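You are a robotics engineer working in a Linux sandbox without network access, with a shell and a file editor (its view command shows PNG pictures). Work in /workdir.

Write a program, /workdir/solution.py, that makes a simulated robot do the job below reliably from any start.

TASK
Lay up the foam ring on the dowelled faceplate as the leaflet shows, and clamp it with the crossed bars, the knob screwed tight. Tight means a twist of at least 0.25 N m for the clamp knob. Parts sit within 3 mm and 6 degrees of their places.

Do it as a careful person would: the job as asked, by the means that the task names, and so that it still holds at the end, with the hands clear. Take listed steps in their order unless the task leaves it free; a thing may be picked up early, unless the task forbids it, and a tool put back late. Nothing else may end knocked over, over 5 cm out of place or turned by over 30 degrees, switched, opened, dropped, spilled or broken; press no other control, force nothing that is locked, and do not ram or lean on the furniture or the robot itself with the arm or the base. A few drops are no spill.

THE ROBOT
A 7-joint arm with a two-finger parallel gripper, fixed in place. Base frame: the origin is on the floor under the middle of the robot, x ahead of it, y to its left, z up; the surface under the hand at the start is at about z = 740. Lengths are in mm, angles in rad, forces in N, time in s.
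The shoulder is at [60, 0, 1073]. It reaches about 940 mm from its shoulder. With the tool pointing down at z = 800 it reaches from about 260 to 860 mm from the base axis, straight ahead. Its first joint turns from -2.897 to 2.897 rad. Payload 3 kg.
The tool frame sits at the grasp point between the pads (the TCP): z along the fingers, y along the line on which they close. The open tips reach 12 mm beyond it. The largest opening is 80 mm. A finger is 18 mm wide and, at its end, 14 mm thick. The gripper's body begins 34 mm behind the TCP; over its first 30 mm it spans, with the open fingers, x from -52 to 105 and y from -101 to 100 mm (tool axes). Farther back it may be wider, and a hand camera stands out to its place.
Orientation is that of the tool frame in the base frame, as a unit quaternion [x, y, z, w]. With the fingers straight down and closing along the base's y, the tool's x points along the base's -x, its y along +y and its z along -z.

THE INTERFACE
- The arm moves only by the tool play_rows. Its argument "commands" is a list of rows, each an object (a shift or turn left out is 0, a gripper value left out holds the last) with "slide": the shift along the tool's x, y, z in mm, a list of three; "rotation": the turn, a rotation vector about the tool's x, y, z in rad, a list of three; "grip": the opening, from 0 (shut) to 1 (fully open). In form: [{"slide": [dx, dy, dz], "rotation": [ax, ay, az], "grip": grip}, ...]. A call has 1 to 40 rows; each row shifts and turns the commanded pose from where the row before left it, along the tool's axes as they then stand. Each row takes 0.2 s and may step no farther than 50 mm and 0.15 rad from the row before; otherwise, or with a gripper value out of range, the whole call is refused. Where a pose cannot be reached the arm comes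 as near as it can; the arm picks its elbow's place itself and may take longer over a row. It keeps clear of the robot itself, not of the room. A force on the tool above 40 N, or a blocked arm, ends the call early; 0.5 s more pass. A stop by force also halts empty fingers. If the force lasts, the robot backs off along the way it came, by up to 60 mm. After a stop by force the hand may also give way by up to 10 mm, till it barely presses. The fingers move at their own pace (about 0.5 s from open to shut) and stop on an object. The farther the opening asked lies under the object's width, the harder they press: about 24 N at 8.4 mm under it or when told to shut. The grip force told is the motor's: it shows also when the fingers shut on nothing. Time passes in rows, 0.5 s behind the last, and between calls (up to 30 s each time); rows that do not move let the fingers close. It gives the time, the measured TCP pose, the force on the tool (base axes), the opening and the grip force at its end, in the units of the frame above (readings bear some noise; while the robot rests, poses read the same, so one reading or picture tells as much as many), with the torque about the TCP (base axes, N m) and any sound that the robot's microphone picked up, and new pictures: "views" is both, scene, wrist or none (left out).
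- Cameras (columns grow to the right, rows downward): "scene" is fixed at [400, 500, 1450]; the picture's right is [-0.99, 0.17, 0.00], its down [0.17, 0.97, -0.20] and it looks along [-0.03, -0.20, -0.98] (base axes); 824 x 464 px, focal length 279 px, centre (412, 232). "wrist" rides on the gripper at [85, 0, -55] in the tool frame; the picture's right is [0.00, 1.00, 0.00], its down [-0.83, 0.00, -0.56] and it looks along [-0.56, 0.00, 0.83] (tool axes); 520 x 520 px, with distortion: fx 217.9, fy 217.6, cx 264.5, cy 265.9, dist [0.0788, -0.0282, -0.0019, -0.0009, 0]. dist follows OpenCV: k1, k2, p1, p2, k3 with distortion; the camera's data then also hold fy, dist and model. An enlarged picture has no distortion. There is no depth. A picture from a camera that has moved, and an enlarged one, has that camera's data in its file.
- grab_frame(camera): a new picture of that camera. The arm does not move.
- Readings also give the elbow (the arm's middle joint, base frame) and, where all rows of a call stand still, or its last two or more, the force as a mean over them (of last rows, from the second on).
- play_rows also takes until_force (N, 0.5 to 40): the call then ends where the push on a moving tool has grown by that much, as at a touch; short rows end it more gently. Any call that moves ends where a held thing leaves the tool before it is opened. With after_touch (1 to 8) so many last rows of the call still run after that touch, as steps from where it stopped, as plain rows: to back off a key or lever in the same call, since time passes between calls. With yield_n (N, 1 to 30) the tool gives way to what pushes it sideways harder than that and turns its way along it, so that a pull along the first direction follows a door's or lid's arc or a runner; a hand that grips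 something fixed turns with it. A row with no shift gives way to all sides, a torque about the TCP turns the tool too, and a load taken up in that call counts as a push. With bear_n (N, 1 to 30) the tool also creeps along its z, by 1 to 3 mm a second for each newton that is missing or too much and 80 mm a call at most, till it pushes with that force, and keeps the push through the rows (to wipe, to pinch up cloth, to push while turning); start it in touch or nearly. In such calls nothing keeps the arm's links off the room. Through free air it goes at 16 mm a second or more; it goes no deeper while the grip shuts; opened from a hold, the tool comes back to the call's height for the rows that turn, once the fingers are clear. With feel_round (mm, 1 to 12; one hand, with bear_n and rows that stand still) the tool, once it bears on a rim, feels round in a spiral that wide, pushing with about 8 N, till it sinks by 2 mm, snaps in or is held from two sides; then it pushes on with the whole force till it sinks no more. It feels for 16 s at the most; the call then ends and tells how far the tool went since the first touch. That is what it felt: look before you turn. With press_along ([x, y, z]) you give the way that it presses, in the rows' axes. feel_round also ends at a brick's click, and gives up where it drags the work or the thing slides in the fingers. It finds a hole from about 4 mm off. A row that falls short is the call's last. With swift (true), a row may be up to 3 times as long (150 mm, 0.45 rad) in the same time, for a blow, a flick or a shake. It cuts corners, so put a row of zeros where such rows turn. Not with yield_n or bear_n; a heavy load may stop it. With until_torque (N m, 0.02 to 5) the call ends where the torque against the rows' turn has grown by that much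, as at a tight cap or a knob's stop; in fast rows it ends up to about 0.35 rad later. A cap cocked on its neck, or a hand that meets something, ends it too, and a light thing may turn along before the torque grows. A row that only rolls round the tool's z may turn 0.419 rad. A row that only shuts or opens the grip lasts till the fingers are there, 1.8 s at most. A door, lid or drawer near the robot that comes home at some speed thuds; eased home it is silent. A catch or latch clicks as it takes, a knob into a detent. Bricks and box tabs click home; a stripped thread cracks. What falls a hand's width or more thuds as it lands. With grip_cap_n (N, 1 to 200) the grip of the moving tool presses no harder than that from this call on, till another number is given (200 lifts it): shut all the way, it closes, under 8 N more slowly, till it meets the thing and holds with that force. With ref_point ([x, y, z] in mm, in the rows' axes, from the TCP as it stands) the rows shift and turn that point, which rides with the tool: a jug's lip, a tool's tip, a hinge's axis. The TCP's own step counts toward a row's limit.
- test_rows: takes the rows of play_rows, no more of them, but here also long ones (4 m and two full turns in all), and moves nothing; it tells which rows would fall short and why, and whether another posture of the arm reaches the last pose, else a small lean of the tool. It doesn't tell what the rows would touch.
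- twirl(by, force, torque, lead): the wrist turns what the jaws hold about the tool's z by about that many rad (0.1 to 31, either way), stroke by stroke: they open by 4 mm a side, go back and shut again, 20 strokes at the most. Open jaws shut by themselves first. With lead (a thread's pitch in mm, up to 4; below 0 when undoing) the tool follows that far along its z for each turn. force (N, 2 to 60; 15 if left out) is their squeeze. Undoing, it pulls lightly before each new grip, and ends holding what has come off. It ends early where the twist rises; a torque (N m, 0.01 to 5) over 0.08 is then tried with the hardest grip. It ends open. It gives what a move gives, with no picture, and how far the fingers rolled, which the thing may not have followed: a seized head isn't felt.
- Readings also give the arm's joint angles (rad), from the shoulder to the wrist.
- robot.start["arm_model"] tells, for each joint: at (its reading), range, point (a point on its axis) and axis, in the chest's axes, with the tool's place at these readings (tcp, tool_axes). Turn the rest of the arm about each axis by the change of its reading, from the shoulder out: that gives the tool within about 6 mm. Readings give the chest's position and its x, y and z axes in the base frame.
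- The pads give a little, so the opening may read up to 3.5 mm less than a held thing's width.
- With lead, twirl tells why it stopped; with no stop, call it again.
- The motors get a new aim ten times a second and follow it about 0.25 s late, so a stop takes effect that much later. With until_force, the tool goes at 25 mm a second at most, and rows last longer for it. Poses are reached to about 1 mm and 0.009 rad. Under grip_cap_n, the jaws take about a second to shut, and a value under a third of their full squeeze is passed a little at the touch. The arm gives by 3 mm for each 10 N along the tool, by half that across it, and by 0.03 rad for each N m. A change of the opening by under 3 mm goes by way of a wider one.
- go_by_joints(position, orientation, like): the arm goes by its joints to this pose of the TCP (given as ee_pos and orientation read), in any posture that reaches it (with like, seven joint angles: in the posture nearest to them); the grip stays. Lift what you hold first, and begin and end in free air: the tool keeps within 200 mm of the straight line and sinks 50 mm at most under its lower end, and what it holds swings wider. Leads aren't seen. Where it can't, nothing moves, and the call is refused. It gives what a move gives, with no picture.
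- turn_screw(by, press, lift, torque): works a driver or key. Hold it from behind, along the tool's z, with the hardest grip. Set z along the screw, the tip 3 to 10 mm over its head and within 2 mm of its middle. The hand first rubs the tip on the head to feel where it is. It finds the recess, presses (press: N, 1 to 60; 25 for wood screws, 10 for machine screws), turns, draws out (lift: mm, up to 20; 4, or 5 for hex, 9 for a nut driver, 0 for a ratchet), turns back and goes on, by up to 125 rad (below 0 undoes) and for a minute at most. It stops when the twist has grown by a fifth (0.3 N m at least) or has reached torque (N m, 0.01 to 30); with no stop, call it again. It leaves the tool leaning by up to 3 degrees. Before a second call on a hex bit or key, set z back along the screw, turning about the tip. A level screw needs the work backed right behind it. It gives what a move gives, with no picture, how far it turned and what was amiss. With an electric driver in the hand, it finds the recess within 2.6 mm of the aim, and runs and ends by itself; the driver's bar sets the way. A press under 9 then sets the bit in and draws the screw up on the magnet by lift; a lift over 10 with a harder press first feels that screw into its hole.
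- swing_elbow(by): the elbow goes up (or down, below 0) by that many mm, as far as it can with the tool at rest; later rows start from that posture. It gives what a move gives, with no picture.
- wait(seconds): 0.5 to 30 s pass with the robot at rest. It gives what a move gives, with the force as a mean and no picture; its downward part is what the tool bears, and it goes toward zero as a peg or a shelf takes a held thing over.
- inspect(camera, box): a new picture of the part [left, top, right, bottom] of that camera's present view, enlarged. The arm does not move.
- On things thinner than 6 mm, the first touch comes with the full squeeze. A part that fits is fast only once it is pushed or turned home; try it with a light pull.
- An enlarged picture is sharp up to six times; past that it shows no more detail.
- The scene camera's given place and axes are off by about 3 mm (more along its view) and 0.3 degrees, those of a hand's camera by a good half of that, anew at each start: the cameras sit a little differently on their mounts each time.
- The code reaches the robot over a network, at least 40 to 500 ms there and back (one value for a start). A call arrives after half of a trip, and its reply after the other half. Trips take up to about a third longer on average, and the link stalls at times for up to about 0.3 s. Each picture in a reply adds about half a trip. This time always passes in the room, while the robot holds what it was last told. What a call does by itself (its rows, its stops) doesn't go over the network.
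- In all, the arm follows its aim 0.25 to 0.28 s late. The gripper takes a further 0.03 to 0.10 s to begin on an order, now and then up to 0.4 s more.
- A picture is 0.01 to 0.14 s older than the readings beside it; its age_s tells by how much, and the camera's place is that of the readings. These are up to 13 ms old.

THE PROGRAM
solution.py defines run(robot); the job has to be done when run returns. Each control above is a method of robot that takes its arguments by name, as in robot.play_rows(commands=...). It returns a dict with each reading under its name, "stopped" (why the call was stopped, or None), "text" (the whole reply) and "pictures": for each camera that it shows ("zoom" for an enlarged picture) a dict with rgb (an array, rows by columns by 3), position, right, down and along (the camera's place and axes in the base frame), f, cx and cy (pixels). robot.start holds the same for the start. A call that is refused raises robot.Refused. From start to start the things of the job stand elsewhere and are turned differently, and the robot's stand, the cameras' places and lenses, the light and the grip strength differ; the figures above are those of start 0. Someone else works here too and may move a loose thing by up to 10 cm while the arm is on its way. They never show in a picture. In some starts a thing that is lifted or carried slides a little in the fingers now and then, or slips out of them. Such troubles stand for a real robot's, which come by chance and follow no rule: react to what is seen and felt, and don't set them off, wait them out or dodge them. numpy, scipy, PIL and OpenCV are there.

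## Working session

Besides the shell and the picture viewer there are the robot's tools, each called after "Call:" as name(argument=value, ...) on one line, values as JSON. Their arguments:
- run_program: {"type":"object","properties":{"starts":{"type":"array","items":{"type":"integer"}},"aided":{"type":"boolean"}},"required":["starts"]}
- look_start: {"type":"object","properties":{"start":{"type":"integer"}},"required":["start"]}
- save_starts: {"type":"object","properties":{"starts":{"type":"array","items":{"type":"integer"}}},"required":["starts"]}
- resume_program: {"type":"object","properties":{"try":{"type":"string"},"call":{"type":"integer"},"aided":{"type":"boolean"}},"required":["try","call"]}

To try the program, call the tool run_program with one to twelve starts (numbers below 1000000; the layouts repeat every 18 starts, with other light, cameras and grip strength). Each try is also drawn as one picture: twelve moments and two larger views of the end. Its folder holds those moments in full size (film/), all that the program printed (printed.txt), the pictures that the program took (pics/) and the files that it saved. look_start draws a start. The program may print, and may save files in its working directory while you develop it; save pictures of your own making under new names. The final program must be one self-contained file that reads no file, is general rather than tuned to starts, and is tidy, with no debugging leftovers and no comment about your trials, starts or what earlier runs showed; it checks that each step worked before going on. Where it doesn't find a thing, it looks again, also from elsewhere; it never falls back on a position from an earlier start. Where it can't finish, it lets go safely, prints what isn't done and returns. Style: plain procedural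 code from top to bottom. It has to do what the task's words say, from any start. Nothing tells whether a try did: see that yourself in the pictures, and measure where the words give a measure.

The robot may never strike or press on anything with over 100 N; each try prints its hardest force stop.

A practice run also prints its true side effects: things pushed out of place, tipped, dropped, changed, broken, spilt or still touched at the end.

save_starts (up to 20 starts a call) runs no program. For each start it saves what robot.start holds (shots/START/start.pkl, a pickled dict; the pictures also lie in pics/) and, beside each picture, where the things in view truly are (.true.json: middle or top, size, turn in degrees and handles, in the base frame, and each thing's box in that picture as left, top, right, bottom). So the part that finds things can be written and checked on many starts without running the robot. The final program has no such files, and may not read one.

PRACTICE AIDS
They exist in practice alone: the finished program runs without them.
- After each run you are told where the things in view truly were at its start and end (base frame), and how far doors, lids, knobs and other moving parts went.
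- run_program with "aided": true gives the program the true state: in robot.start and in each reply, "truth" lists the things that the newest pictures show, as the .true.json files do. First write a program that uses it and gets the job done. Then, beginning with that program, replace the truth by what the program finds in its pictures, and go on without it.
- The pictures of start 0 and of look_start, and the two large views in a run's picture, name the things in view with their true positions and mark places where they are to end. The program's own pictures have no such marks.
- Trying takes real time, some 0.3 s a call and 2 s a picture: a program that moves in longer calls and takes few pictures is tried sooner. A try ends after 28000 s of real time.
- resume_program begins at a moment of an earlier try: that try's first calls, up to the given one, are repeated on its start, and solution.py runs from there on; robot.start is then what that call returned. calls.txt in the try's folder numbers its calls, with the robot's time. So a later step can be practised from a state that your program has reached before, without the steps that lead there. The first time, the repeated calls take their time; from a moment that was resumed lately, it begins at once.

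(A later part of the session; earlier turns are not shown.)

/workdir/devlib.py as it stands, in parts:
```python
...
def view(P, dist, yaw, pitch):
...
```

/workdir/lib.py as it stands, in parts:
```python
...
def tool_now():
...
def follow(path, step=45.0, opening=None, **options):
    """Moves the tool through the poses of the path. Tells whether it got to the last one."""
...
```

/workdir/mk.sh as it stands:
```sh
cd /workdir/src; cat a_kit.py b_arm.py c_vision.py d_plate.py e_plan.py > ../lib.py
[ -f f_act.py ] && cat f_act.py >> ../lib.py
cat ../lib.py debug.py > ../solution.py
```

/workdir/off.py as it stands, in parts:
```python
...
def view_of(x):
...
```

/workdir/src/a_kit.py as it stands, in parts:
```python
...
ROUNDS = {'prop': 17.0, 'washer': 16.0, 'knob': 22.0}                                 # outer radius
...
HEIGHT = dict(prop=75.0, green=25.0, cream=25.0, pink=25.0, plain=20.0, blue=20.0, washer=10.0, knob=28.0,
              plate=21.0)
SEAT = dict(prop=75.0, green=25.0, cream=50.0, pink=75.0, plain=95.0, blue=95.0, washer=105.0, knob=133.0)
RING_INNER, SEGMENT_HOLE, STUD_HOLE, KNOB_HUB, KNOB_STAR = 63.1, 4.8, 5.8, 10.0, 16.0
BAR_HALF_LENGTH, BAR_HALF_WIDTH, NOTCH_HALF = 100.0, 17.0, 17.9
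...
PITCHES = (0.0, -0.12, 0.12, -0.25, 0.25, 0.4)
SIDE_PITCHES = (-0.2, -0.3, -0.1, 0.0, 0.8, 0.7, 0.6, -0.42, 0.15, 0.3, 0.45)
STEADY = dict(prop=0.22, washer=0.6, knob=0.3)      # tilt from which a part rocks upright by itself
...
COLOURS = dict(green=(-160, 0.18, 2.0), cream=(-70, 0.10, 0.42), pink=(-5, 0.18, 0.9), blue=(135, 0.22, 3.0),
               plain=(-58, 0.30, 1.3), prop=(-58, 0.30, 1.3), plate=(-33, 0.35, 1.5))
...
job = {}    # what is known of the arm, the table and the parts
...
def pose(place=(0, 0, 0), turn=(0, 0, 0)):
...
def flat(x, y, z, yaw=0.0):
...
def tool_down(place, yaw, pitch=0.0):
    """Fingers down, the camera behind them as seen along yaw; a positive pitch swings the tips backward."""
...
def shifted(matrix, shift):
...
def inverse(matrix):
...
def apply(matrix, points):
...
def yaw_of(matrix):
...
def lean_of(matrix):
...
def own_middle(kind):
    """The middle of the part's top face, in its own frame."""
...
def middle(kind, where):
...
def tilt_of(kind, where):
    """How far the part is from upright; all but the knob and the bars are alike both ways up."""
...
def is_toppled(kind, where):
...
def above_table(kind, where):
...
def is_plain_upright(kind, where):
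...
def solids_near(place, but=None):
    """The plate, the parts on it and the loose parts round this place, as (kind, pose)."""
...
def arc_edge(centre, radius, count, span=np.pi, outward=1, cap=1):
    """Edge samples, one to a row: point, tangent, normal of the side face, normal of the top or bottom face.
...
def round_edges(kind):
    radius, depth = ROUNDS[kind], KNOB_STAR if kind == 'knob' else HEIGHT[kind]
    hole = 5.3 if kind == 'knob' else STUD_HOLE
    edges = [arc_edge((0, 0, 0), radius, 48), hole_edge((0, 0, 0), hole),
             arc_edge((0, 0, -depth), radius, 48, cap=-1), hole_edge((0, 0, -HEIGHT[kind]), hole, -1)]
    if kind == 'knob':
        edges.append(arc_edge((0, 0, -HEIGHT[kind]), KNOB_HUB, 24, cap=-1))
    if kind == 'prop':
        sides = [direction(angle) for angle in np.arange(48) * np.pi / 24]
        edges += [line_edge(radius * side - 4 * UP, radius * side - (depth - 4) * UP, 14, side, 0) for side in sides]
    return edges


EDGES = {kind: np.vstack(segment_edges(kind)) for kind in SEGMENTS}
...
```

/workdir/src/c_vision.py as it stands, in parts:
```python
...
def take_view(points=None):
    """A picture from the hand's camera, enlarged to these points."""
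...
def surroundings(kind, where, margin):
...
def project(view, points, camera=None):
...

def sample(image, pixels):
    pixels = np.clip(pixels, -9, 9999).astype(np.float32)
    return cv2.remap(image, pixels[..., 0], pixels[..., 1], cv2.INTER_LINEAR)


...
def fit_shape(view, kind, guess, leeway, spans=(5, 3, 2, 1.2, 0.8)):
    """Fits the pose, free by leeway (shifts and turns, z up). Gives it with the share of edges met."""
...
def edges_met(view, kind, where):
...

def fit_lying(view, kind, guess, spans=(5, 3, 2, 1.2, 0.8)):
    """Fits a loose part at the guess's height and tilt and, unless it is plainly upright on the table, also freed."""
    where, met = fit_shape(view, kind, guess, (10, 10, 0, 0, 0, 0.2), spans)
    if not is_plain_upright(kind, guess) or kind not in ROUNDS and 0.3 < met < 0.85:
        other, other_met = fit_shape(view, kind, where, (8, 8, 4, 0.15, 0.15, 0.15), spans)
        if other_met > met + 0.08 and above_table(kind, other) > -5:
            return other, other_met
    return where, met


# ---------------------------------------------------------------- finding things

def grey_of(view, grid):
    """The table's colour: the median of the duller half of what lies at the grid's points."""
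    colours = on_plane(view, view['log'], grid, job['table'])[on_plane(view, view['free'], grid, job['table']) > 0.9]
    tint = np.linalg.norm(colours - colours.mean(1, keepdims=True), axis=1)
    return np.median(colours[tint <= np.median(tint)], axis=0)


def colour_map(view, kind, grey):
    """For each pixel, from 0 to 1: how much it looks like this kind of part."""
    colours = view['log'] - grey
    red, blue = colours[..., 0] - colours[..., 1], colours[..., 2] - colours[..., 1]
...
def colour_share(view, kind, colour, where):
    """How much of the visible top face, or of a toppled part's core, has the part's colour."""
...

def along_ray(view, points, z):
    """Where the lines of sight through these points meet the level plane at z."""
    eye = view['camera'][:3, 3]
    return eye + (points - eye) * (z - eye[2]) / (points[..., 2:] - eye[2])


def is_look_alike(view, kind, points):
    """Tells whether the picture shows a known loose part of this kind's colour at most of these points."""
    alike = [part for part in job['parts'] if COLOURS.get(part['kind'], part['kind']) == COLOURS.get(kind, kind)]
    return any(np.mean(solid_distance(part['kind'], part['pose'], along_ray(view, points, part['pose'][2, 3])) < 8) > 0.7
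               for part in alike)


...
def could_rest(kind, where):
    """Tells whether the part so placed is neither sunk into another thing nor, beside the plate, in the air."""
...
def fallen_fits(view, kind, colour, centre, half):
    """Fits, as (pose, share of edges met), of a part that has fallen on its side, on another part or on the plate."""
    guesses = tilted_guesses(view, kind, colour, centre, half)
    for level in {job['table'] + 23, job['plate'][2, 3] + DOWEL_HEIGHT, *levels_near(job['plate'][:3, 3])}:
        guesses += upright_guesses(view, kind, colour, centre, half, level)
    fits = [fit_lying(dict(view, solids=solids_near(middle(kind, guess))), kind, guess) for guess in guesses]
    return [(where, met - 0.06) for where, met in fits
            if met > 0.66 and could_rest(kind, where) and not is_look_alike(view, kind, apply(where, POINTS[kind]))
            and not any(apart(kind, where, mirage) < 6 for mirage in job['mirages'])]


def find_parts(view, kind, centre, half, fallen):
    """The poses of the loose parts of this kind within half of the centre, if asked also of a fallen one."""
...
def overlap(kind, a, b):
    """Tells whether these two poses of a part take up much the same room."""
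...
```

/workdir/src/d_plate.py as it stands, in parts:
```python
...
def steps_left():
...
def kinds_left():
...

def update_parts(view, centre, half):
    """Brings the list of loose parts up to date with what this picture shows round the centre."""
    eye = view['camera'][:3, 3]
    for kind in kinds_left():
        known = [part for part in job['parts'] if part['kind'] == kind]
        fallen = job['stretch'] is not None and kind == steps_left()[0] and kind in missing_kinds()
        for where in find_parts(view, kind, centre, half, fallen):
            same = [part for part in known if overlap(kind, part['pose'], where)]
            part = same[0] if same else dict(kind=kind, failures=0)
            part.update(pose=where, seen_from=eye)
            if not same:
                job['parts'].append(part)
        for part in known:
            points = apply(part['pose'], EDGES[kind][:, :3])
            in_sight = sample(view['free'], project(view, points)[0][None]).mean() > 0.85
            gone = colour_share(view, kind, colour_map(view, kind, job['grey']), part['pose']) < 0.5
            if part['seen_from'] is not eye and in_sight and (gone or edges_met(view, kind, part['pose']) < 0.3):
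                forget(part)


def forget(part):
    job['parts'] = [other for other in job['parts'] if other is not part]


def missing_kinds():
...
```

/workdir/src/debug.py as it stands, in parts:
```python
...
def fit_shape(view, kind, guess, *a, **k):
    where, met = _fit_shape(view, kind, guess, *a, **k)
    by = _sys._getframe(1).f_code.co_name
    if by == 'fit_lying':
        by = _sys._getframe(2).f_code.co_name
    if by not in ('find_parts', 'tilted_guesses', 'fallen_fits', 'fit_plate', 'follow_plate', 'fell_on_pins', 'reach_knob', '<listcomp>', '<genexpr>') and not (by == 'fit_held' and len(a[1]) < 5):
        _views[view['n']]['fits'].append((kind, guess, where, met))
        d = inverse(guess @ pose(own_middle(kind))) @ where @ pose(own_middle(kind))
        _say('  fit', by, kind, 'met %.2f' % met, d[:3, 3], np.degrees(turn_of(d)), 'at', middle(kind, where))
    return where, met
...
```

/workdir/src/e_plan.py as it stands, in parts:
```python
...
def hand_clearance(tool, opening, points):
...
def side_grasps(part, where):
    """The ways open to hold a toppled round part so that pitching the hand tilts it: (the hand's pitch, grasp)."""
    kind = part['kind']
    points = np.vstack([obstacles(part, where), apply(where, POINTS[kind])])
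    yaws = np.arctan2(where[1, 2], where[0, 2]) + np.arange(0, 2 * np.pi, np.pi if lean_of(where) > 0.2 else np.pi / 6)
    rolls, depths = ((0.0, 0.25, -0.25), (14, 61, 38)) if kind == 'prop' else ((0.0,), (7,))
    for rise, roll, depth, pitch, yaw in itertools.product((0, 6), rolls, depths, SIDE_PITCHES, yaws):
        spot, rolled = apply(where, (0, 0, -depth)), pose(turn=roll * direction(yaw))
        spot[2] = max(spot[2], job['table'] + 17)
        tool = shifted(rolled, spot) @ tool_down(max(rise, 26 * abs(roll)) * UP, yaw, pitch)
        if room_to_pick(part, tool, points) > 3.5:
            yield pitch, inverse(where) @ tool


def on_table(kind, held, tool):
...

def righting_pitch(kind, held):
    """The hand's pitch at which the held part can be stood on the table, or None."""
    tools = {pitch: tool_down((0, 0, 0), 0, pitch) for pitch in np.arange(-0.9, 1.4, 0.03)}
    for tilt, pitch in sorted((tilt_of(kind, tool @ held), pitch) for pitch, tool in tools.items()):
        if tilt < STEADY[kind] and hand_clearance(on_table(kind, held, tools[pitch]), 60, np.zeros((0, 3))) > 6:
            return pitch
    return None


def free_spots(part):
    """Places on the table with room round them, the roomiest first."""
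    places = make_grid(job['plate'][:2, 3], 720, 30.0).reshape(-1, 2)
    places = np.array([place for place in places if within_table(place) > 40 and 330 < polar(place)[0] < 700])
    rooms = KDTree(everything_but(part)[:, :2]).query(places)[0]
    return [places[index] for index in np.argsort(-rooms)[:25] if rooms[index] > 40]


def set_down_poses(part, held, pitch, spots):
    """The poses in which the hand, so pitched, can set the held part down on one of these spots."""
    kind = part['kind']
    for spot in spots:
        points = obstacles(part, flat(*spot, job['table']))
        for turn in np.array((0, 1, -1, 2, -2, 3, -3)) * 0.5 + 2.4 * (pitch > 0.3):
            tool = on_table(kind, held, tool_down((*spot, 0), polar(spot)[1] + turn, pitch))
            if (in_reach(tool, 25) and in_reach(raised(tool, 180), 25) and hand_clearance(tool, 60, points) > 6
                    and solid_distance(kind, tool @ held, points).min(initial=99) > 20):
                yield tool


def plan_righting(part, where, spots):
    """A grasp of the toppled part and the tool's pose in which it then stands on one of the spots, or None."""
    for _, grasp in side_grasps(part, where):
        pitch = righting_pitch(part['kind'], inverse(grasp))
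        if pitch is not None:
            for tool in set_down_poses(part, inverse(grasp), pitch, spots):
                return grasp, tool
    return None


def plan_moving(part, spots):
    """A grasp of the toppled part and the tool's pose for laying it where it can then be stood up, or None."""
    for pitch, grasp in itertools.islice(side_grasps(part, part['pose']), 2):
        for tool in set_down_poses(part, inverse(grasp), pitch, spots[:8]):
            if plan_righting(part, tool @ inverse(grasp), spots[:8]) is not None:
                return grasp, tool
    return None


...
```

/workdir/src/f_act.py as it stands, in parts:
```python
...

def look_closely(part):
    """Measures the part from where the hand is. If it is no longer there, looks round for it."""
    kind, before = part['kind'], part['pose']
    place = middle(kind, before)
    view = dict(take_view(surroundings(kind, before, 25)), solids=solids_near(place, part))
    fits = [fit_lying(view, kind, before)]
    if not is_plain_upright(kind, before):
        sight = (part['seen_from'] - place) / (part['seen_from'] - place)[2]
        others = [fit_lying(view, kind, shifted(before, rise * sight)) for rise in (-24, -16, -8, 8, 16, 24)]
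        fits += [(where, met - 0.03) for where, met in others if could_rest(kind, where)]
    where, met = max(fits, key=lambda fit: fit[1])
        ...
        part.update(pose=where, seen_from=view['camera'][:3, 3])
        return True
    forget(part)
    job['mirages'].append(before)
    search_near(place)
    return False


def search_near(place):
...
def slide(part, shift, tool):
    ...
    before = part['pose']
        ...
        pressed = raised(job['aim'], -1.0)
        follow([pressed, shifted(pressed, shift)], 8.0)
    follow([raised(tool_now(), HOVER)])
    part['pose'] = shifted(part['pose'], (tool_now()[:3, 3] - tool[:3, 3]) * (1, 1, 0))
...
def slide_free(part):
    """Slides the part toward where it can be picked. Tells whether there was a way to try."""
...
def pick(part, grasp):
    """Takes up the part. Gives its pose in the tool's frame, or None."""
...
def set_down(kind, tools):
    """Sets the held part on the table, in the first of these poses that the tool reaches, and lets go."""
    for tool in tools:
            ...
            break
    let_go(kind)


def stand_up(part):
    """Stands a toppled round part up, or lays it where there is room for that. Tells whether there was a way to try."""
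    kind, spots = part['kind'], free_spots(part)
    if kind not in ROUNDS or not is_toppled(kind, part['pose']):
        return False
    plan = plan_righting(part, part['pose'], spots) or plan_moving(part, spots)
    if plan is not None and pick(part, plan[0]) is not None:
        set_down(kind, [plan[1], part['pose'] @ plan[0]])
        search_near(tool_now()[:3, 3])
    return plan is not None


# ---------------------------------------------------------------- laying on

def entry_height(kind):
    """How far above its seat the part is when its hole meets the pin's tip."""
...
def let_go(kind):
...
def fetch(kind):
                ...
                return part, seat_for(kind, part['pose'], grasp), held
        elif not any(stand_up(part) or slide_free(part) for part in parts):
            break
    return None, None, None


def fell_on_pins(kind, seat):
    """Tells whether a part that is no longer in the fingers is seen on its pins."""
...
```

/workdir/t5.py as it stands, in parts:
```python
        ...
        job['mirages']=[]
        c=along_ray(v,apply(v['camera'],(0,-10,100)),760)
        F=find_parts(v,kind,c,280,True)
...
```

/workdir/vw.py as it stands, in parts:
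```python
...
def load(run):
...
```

View /workdir/pics/v.png

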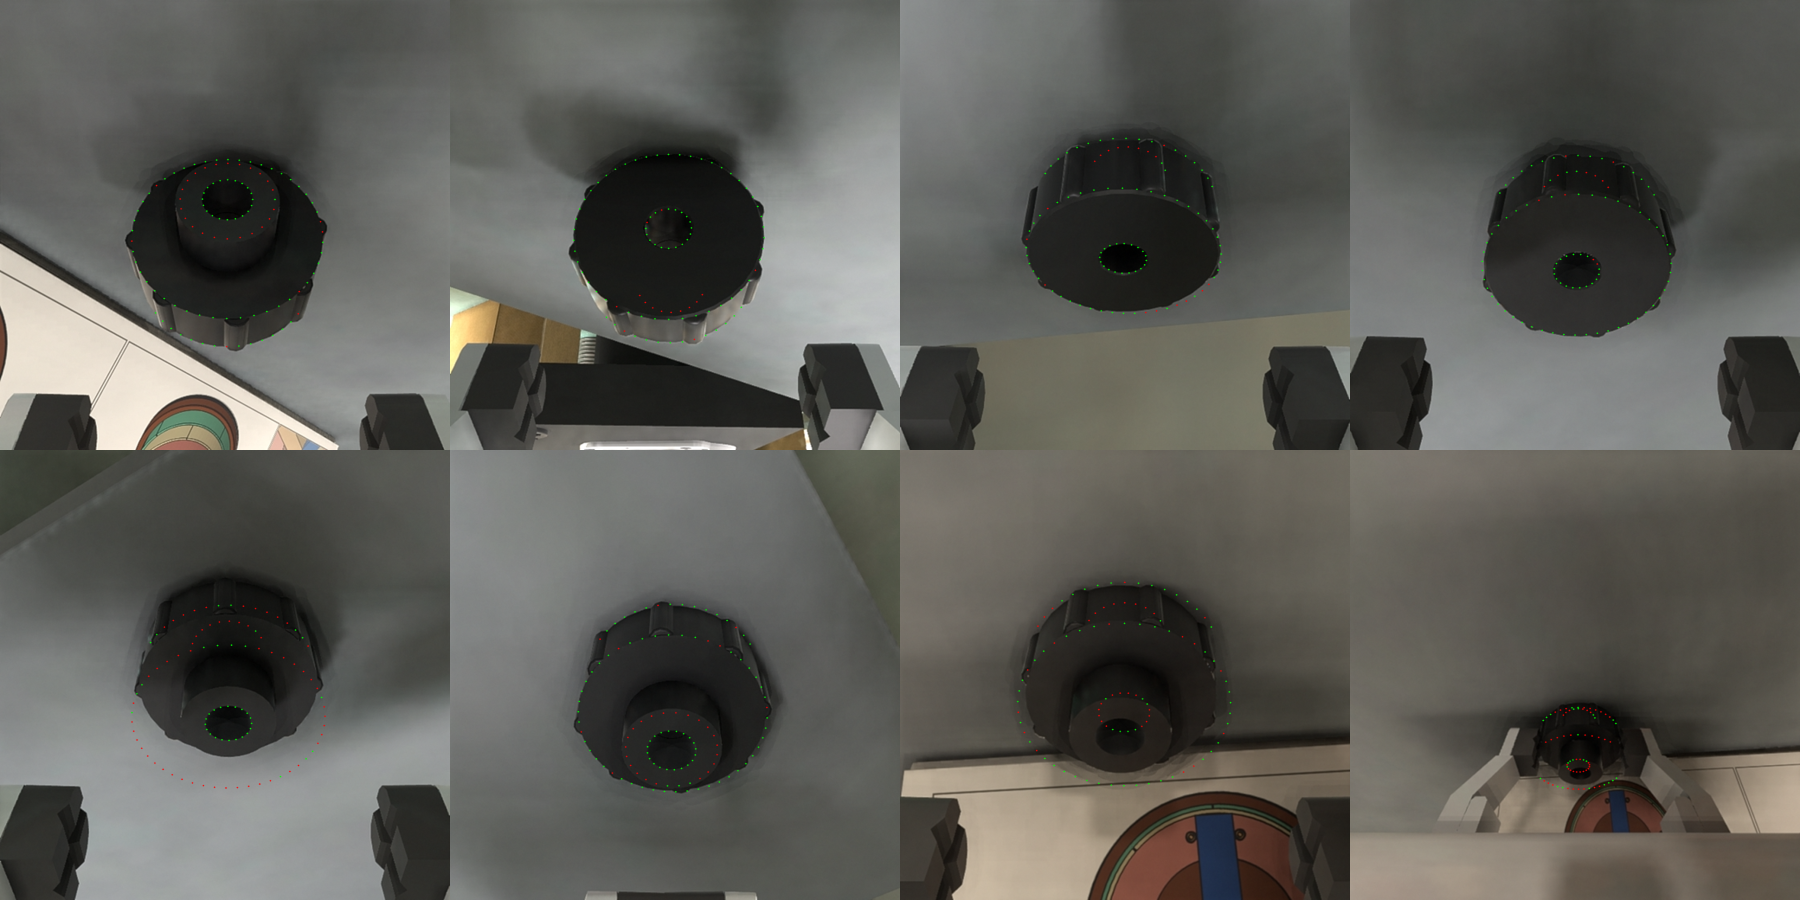

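```bash
cd /workdir && python3 - <<'E'
p='src/a_kit.py'; s=open(p).read()
s=s.replace("63.1, 4.8, 5.8, 10.0, 16.0","63.1, 4.8, 5.8, 11.0, 16.0")
s=s.replace("edges.append(arc_edge((0, 0, -HEIGHT[kind]), KNOB_HUB, 24, cap=-1))","edges.append(arc_edge((0, 0, -HEIGHT[kind]), KNOB_HUB, 32, outward=0, cap=-1))")
s=s.replace("SIDE_PITCHES = (-0.2, -0.3, -0.1, 0.0, 0.8, 0.7, 0.6, -0.42, 0.15, 0.3, 0.45)","SIDE_PITCHES = (-0.2, -0.3, -0.1, 0.0, 0.8, 0.7, 0.6, -0.4, 0.88, 0.15, 0.3, 0.45)")
open(p,'w').write(s)

p='src/c_vision.py'; s=open(p).read()
a=s.index('def fit_lying'); b=s.index('# ---------------------------------------------------------------- finding things')
s=s[:a]+'''def fit_lying(view, kind, guess, spans=(5, 3, 2, 1.2, 0.8)):
    """Fits a loose part at the guess's height and tilt and, unless it is plainly upright on the table, also freed."""
    where, met = fit_shape(view, kind, guess, (10, 10, 0, 0, 0, 0.2), spans)
    if kind == 'knob' and met < 0.85:
        other, other_met = fit_shape(view, kind, turned_over(view, where), (10, 10, 0, 0, 0, 0.2), spans)
        if other_met > met + 0.08:
            where, met = other, other_met
    if not is_plain_upright(kind, where) or kind not in ROUNDS and 0.3 < met < 0.85:
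        other, other_met = fit_shape(view, kind, where, (8, 8, 4, 0.15, 0.15, 0.15), spans)
        if other_met > met + 0.08 and above_table(kind, other) > -5:
            where, met = other, other_met
    return where, met


def turned_over(view, knob):
    """The knob's pose the other way up, with its star on the same line of sight."""
    other = knob @ pose((0, 0, -HEIGHT['knob']), (np.pi, 0, 0))
    stars = [apply(where, (0, 0, -KNOB_STAR / 2)) for where in (knob, other)]
    return shifted(other, along_ray(view, stars[0], stars[1][2]) - stars[1])


'''+s[b:]
a=s.index('def along_ray'); b=s.index('def is_look_alike'); ar=s[a:b]; s=s[:a]+s[b:]
s=s.replace("def sample(",ar+"def sample(")
s=s.replace('''    alike = [part for part in job['parts'] if COLOURS.get(part['kind'], part['kind']) == COLOURS.get(kind, kind)]
''','''    alike = [part for part in job['parts'] if COLOURS.get(part['kind'], part['kind']) == COLOURS.get(kind, kind)
             and is_plain_upright(part['kind'], part['pose'])]
''')
s=s.replace('''    fits = [fit_lying(dict(view, solids=solids_near(middle(kind, guess))), kind, guess) for guess in guesses]''','''    fits = [fit_lying(dict(view, solids=solids_near(middle(kind, guess))), kind, guess) for guess in guesses]''')
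open(p,'w').write(s)

p='src/d_plate.py'; s=open(p).read()
a=s.index('def update_parts'); b=s.index('def forget')
s=s[:a]+'''def update_parts(view, centre, half):
    """Brings the list of loose parts up to date with what this picture shows round the centre."""
    eye = view['camera'][:3, 3]
    for kind in kinds_left():
        known = [part for part in job['parts'] if part['kind'] == kind]
        fallen = job['stretch'] is not None and kind == steps_left()[0] and kind in missing_kinds()
        for where in find_parts(view, kind, centre, half, fallen):
            same = [part for part in known if overlap(kind, part['pose'], where)]
            if not same:
                job['parts'].append(dict(kind=kind, failures=0, pose=where, seen_from=eye))
            elif is_plain_upright(kind, same[0]['pose']) or edges_met(view, kind, where) > edges_met(view, kind, same[0]['pose']):
                same[0].update(pose=where, seen_from=eye)
        for part in known:
            points = apply(part['pose'], EDGES[kind][:, :3])
            in_sight = sample(view['free'], project(view, points)[0][None]).mean() > 0.85
            gone = colour_share(view, kind, colour_map(view, kind, job['grey']), part['pose']) < 0.5
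            if part['seen_from'] is not eye and in_sight and (gone or edges_met(view, kind, part['pose']) < 0.3):
                forget(part)


'''+s[b:]
s=s.replace('''    alike = [part for part in job['parts'] if COLOURS''','''XX''')
open(p,'w').write(s)
p='src/c_vision.py'; s=open(p).read()
s=s.replace('''COLOURS.get(kind, kind)
             and is_plain_upright(part['kind'], part['pose'])]''','''COLOURS.get(kind, kind)]''')
open(p,'w').write(s)

p='src/e_plan.py'; s=open(p).read()
a=s.index('def righting_pitch'); b=s.index('def free_spots')
s=s[:a]+'''def righting_pitch(kind, held, goal):
    """The hand's pitch at which the held part can be set on the table with about that tilt, or None."""
    tools = {pitch: tool_down((0, 0, 0), 0, pitch) for pitch in np.arange(-0.9, 1.4, 0.03)}
    for miss, pitch in sorted((abs(tilt_of(kind, tool @ held) - goal), pitch) for pitch, tool in tools.items()):
        if miss < STEADY[kind] and hand_clearance(on_table(kind, held, tools[pitch]), 60, np.zeros((0, 3))) > 4:
            return pitch
    return None


'''+s[b:]
s=s.replace("hand_clearance(tool, 60, points) > 6\n","hand_clearance(tool, 60, points) > 4\n")
s=s.replace('''    """A grasp of the toppled part and the tool's pose in which it then stands on one of the spots, or None."""
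    for _, grasp in side_grasps(part, where):
        pitch = righting_pitch(part['kind'], inverse(grasp))
''','''    """A grasp of the toppled part and the tool's pose in which it then stands on one of the spots, or None.

    A knob that lies upside down is first brought onto its rim."""
    goal = np.pi / 2 if tilt_of(part['kind'], where) > 2.2 else 0.0
    for _, grasp in side_grasps(part, where):
        pitch = righting_pitch(part['kind'], inverse(grasp), goal)
''')
open(p,'w').write(s)

p='src/f_act.py'; s=open(p).read()
s=s.replace("        follow([pressed, shifted(pressed, shift)], 8.0)\n","        follow([pressed, shifted(pressed, shift)], 5.0, until_force=14)\n")
a=s.index('def stand_up'); b=s.index('# ---------------------------------------------------------------- laying on')
s=s[:a]+'''def stand_up(part):
    """Stands a toppled round part up, or lays it where there is room for that. Tells whether there was a way to try."""
    kind, spots = part['kind'], free_spots(part)
    if kind not in ROUNDS or not is_toppled(kind, part['pose']):
        return False
    plan = plan_righting(part, part['pose'], spots) or plan_moving(part, spots)
    held = None if plan is None else pick(part, plan[0])
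    if held is not None:
        part['pose'] = set_down(kind, [plan[1], part['pose'] @ plan[0]]) @ held
        job['parts'].append(part)
        search_near(middle(kind, part['pose']))
    return plan is not None


'''+s[b:]
s=s.replace('''in the first of these poses that the tool reaches, and lets go."""''','''in the first of these poses that the tool reaches. Gives where it let go."""''')
s=s.replace('''            break
    let_go(kind)


def stand_up''','''            break
    tool = tool_now()
    let_go(kind)
    return tool


def stand_up''')
s=s.replace('''        elif not any(stand_up(part) or slide_free(part) for part in parts):
            break
''','''        elif not any(stand_up(part) or slide_free(part) for part in parts):
            doubtful = [part for part in parts if not is_plain_upright(kind, part['pose'])]
            if not doubtful:
                break
            distrust(doubtful[0])
''')
s=s.replace('''    forget(part)
    job['mirages'].append(before)
    search_near(place)
    return False
''','''    distrust(part)
    return False


def distrust(part):
    """Takes the part's pose for a mistake and looks for the part again."""
    forget(part)
    job['mirages'].append(part['pose'])
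    search_near(middle(part['kind'], part['pose']))
''')
open(p,'w').write(s)
E
sh mk.sh; python3 t5.py 028_start17:knob:110,111,114,121,124,130,131,135,139 028_start10:knob:118,119,123 028_start12:knob:109,110,111
```

```text
028_start17 110 4.8 [(array([652.01, 381.68, 762.38]), 1.57, 0.7)]
028_start17 111 4.6 [(array([651.94, 381.49, 762.38]), 1.57, 0.69)]
028_start17 114 3.7 []
028_start17 121 12.3 [(array([-26.33, 658.41, 762.38]), 1.57, 0.72)]
028_start17 124 9.8 [(array([-25.51, 657.94, 762.53]), 0.32, 0.93)]
028_start17 130 3.0 [(array([-49.02, 590.59, 756.62]), 0.0, 0.72)]
028_start17 131 2.9 [(array([-48.96, 590.35, 756.62]), 0.0, 0.69)]
028_start17 135 3.2 [(array([-50.1 , 590.4 , 752.15]), 3.14, 0.92)]
028_start17 139 10.3 [(array([-50.1 , 590.62, 752.15]), 3.14, 0.95)]
028_start10 118 2.0 [(array([688.17, 434.57, 752.39]), 3.14, 0.86)]
028_start10 119 2.6 [(array([688.4 , 434.64, 752.39]), 3.14, 0.87)]
028_start10 123 7.2 [(array([689.4 , 436.62, 752.39]), 3.14, 0.79)]
028_start12 109 9.5 []
028_start12 110 5.0 [(array([ 209.12, -569.5 ,  752.43]), 3.14, 0.89)]
028_start12 111 12.1 [(array([ 209.32, -569.65,  752.43]), 3.14, 0.9)]
```

```bash
cd /workdir && sh mk.sh && cat > t8.py <<'E'
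from off import *
import time
for run,idx in (('028_start17',(125,126,132,136,140)),('028_start10',(120,))):
    V=vw.load(run)
    for i in idx:
        x=V[i]; v=view_of(x); g=x['fits'][0][1]
        w,m=fit_lying(dict(v,solids=[]),'knob',g); print(run,i,round(m,2),round(tilt_of('knob',w),2),w[:3,3])
part=[p for p in job['parts'] if p['kind']=='knob'][0]; part['pose']=w
t=time.time(); spots=free_spots(part); plan=plan_righting(part,w,spots); print('right',plan is not None,time.time()-t)
plan=plan or plan_moving(part,spots)
g,tool=plan; print(lean_of(w@g),lean_of(tool),tilt_of('knob',tool@inverse(g)),time.time()-t)
# nominal knob close looks
for run in ('024_start2','024_start5','024_start6','024_start7','024_start8'):
    for x in vw.load(run):
        if x['by']=='look_closely' and x['fits'] and x['fits'][0][0]=='knob':
            v=view_of(x); w,m=fit_lying(dict(v,solids=[]),'knob',x['fits'][0][1]); print(run,round(m,2),round(tilt_of('knob',w),2),w[:3,3]-x['fits'][0][2][:3,3])
E
python3 t8.py; grep -n "do_step washer True" runs/028_start10/log.txt runs/028_start4/log.txt runs/028_start12/log.txt
```

```text
028_start17 125 0.42 0.33 [-20.18 653.3  771.27]
028_start17 126 0.92 0.05 [-23.56 657.24 768.48]
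028_start17 132 0.47 0.0 [-49.69 590.38 768.38]
028_start17 136 0.31 0.0 [-43.44 587.51 768.38]
028_start17 140 0.85 3.14 [-49.95 590.35 740.38]
028_start10 120 0.92 3.14 [688.27 434.26 740.63]
right True 0.0815880298614502
0.3000000000000001 0.9900000000000019 1.8515926535897913 0.08167195320129395
024_start2 0.89 0.0 [-0.06  0.04  0.  ]
024_start5 0.92 0.0 [ 0.12 -0.09  0.  ]
024_start5 0.92 0.0 [0.14 0.   0.  ]
024_start6 0.91 0.0 [0.01 0.03 0.  ]
024_start6 0.88 0.0 [-0.04  0.05  0.  ]
024_start7 0.95 0.0 [ 0.03 -0.05  0.  ]
024_start8 0.94 0.0 [-0.13  0.02  0.  ]
024_start8 0.92 0.0 [-0.08  0.01  0.  ]
runs/028_start10/log.txt:602: 508  814.5 do_step washer True ==========
runs/028_start4/log.txt:578: 492  812.1 do_step washer True ==========
runs/028_start12/log.txt:603: 487  899.9 do_step washer True ==========
```

```bash
cd /workdir && python3 - <<'E'
p='src/c_vision.py'; s=open(p).read()
s=s.replace('''def along_ray(view, points, z):
    """Where the lines of sight through these points meet the level plane at z."""
    eye = view['camera'][:3, 3]
''','''def along_ray(eye, points, z):
    """Where the lines of sight through these points meet the level plane at z."""
''')
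s=s.replace("def turned_over(view, knob):","def turned_over(eye, knob):").replace("along_ray(view, stars[0]","along_ray(eye, stars[0]")
s=s.replace("turned_over(view, where)","turned_over(eye_of(view), where)")
s=s.replace("along_ray(view, ","along_ray(eye_of(view), ")
s=s.replace("view['camera'][:3, 3]","eye_of(view)")
s=s.replace("def along_ray(","def eye_of(view):\n    return view['camera'][:3, 3]\n\n\ndef along_ray(")
open(p,'w').write(s)
p='src/d_plate.py'; s=open(p).read()
s=s.replace("view['camera'][:3, 3]","eye_of(view)"); open(p,'w').write(s)
p='src/f_act.py'; s=open(p).read()
a=s.index('def look_closely'); b=s.index('def distrust')
s=s[:a]+'''def other_readings(part):
    """The poses that would have looked much like the part's own from where it was last seen."""
    kind, where, eye = part['kind'], part['pose'], part['seen_from']
    place = middle(kind, where)
    poses = [turned_over(eye, where)] if kind == 'knob' else []
    if not is_plain_upright(kind, where):
        poses += [shifted(where, along_ray(eye, place, place[2] + rise) - place) for rise in (-24, -16, -8, 8, 16, 24)]
        poses.append(flat(*along_ray(eye, place, job['table'] + HEIGHT[kind]), yaw_of(where)) @ pose(-own_middle(kind)))
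    return poses


def look_closely(part):
    """Measures the part from where the hand is. If it is no longer there, looks round for it."""
    kind = part['kind']
    view = take_view(surroundings(kind, part['pose'], 25))
    view['solids'] = solids_near(middle(kind, part['pose']), part)
    others = [fit_lying(view, kind, guess) for guess in other_readings(part)]
    fits = [(where, met - 0.03) for where, met in others if could_rest(kind, where)]
    where, met = max(fits + [fit_lying(view, kind, part['pose'])], key=lambda fit: fit[1])
    if met > 0.55 and colour_share(view, kind, colour_map(view, kind, job['grey']), where) > 0.5:
        part.update(pose=where, seen_from=eye_of(view))
        return True
    distrust(part)
    return False


'''+s[b:]
open(p,'w').write(s)
p='src/e_plan.py'; s=open(p).read()
a=s.index('def righting_pitch'); b=s.index('def free_spots')
s=s[:a]+'''def righting_pitch(kind, held, goal):
    """The hand's pitch that sets the held part on the table with about that tilt, as (miss, pitch), or None."""
    tools = {pitch: tool_down((0, 0, 0), 0, pitch) for pitch in np.arange(-0.9, 1.4, 0.03)}
    for miss, pitch in sorted((abs(tilt_of(kind, tool @ held) - goal), pitch) for pitch, tool in tools.items()):
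        if miss < STEADY[kind] and hand_clearance(on_table(kind, held, tools[pitch]), 60, np.zeros((0, 3))) > 4:
            return max(miss, 0.1), pitch
    return None


'''+s[b:]
a=s.index("    for _, grasp in side_grasps(part, where):\n        pitch = righting_pitch"); b=s.index('def plan_moving')
s=s[:a]+'''    holds = [grasp for _, grasp in itertools.islice(side_grasps(part, where), 60)]
    options = [(righting_pitch(part['kind'], inverse(grasp), goal), grasp) for grasp in holds]
    for (_, pitch), grasp in sorted((option for option in options if option[0]), key=lambda option: option[0][0]):
        for tool in set_down_poses(part, inverse(grasp), pitch, spots):
            return grasp, tool
    return None


'''+s[b:]
s=s.replace("SIDE_PITCHES, yaws):","SIDE_PITCHES, yaws):")
s=s.replace("np.pi if lean_of(where) > 0.2 else np.pi / 6)","np.pi if lean_of(where) > 0.2 else np.pi / 4)")
open(p,'w').write(s)
p='src/a_kit.py'; s=open(p).read()
s=s.replace("SIDE_PITCHES = (-0.2, -0.3, -0.1, 0.0, 0.8, 0.7, 0.6, -0.4, 0.88, 0.15, 0.3, 0.45)","SIDE_PITCHES = (-0.2, -0.3, -0.4, 0.8, 0.88, -0.1, 0.0, 0.7, 0.6, 0.15, 0.3, 0.45)")
open(p,'w').write(s)
p='t5.py'; s=open(p).read(); s=s.replace("along_ray(v,","along_ray(eye_of(v),"); open(p,'w').write(s)
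p='src/debug.py'; s=open(p).read()
s=s.replace("    if by not in ('find_parts',","    if by not in ('find_parts',")
open(p,'w').write(s)
E
sh mk.sh; python3 t8.py | head -8; python3 t6.py | wc -l
cat > mkres.sh <<'E'
python3 /workdir/resume.py $1 $2; sed -i "s/^_DROP, _STOP = .*/_DROP, _STOP = $3, ${4:-99}/" /workdir/solution.py
E
sh mkres.sh 028_start10 16 "[('knob',0),('knob',0),('knob',0.2)]"
```

```text
028_start17 125 0.42 0.33 [-20.18 653.3  771.27]
028_start17 126 0.92 0.05 [-23.56 657.24 768.48]
028_start17 132 0.47 0.0 [-49.69 590.38 768.38]
028_start17 136 0.31 0.0 [-43.44 587.51 768.38]
028_start17 140 0.85 3.14 [-49.95 590.35 740.38]
028_start10 120 0.92 3.14 [688.27 434.26 740.63]
right True 0.4022982120513916
0.39999999999999997 0.9900000000000019 1.7515926535897912 0.40239834785461426
16
resume at call 508 knob
```

```bash
cd /workdir; ls; wc -l src/*; cat mk.sh mkres.sh mkdrop.sh ev.sh
```

```text
ba.py
cal14.npy
devlib.py
ev.sh
layouts.pkl
layouts.py
lib.py
m1.py
m2.py
m3.py
mk.sh
mkdrop.sh
mkres.sh
off.py
pics
resume.py
resumev.py
runs
shots
show.py
simplan.py
snip1.py
snip2.py
snip3.py
solution.py
src
src_bak1
src_bak2
src_bak3
start0
t1.py
t2.py
t3.py
t4.py
t5.py
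t6.py
t7.py
t8.py
tile.py
truth.py
vw.py
  316 src/a_kit.py
   88 src/b_arm.py
  372 src/c_vision.py
  159 src/d_plate.py
  129 src/debug.py
  225 src/e_plan.py
  441 src/f_act.py
   12 src/run_survey.py
 1742 total
cd /workdir/src; cat a_kit.py b_arm.py c_vision.py d_plate.py e_plan.py > ../lib.py
[ -f f_act.py ] && cat f_act.py >> ../lib.py
cat ../lib.py debug.py > ../solution.py
python3 /workdir/resume.py $1 $2; sed -i "s/^_DROP, _STOP = .*/_DROP, _STOP = $3, ${4:-99}/" /workdir/solution.py
sh /workdir/mk.sh; sed -i "s/^_DROP, _STOP = .*/_DROP, _STOP = $1, $2/" /workdir/solution.py; grep -n "^_DROP, " /workdir/solution.py
for d in "$@"; do echo "== $d $(tail -1 /workdir/runs/$d/printed.txt)"; grep -E "SLID|DROPPED|MOVING|STAND|FALLEN|FELL|UNSEEN|SETTLE|NONE|NOT SEATED|PUT BACK|GONE|SHORT|HEARD|slide |lower_onto_pins False|do_step .* False" /workdir/runs/$d/log.txt | cut -c1-${W:-170} | head -${N:-14}; done
```

Call:
resume_program(try="028_start10", call=508)

```text
start 10: the program ran to its end; ended at 1253 s after 129 calls; force stops 0; side effects: none; picture: runs/029_start10/film.png
truly, at the start (base frame, mm): green foam segment middle [248.0, 460.0, 752.0], turned 47.0 degrees; green foam segment middle [320.0, 648.0, 752.0], turned 43.0 degrees; green foam segment middle [654.0, 53.0, 752.0], turned -124.0 degrees; green foam segment middle [671.0, 348.0, 752.0], turned 52.0 degrees; cream foam segment middle [158.0, 532.0, 752.0], turned 41.0 degrees; cream foam segment middle [266.0, 714.0, 752.0], turned 43.0 degrees; cream foam segment middle [547.0, 222.0, 752.0], turned -135.0 degrees; cream foam segment middle [742.0, 269.0, 752.0], turned -131.0 degrees; pink foam segment middle [21.0, 606.0, 752.0], turned -49.0 degrees; pink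 foam segment middle [370.0, 576.0, 752.0], turned 49.0 degrees; pink foam segment middle [571.0, 136.0, 752.0], turned -134.0 degrees; pink foam segment middle [746.0, -45.0, 752.0], turned 62.0 degrees; centre prop middle [413.0, 723.0, 777.0], turned 83.0 degrees; plain clamp bar middle [92.0, 740.0, 750.0], turned 95.0 degrees; blue clamp bar middle [880.0, 138.0, 750.0], turned -5.0 degrees; thick washer middle [534.0, 561.0, 745.0], turned 37.0 degrees
truly, at the end (base frame, mm): green foam segment middle [355.0, 375.0, 774.0], turned 90.0 degrees; green foam segment middle [508.0, 374.0, 774.0], turned -90.0 degrees; green foam segment middle [431.0, 298.0, 774.0], turned -179.0 degrees; green foam segment middle [431.0, 452.0, 774.0], turned 0.0 degrees; cream foam segment middle [158.0, 532.0, 752.0], turned 41.0 degrees; cream foam segment middle [266.0, 714.0, 752.0], turned 43.0 degrees; cream foam segment middle [477.0, 387.0, 803.0], turned -23.0 degrees; cream foam segment middle [742.0, 269.0, 752.0], turned -131.0 degrees; pink foam segment middle [24.0, 603.0, 752.0], turned -50.0 degrees; pink foam segment middle [370.0, 576.0, 752.0], turned 49.0 degrees; pink foam segment middle [431.0, 302.0, 799.0], turned -180.0 degrees; pink foam segment middle [746.0, -45.0, 752.0], turned 62.0 degrees; centre prop middle [432.0, 374.0, 799.0], turned 170.0 degrees; plain clamp bar middle [61.0, 739.0, 757.0], turned 93.0 degrees; blue clamp bar middle [880.0, 138.0, 750.0], turned -5.0 degrees; thick washer middle [534.0, 561.0, 745.0], turned 37.0 degrees
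Not done: knob
cpu 222 views 44 placed 16
```

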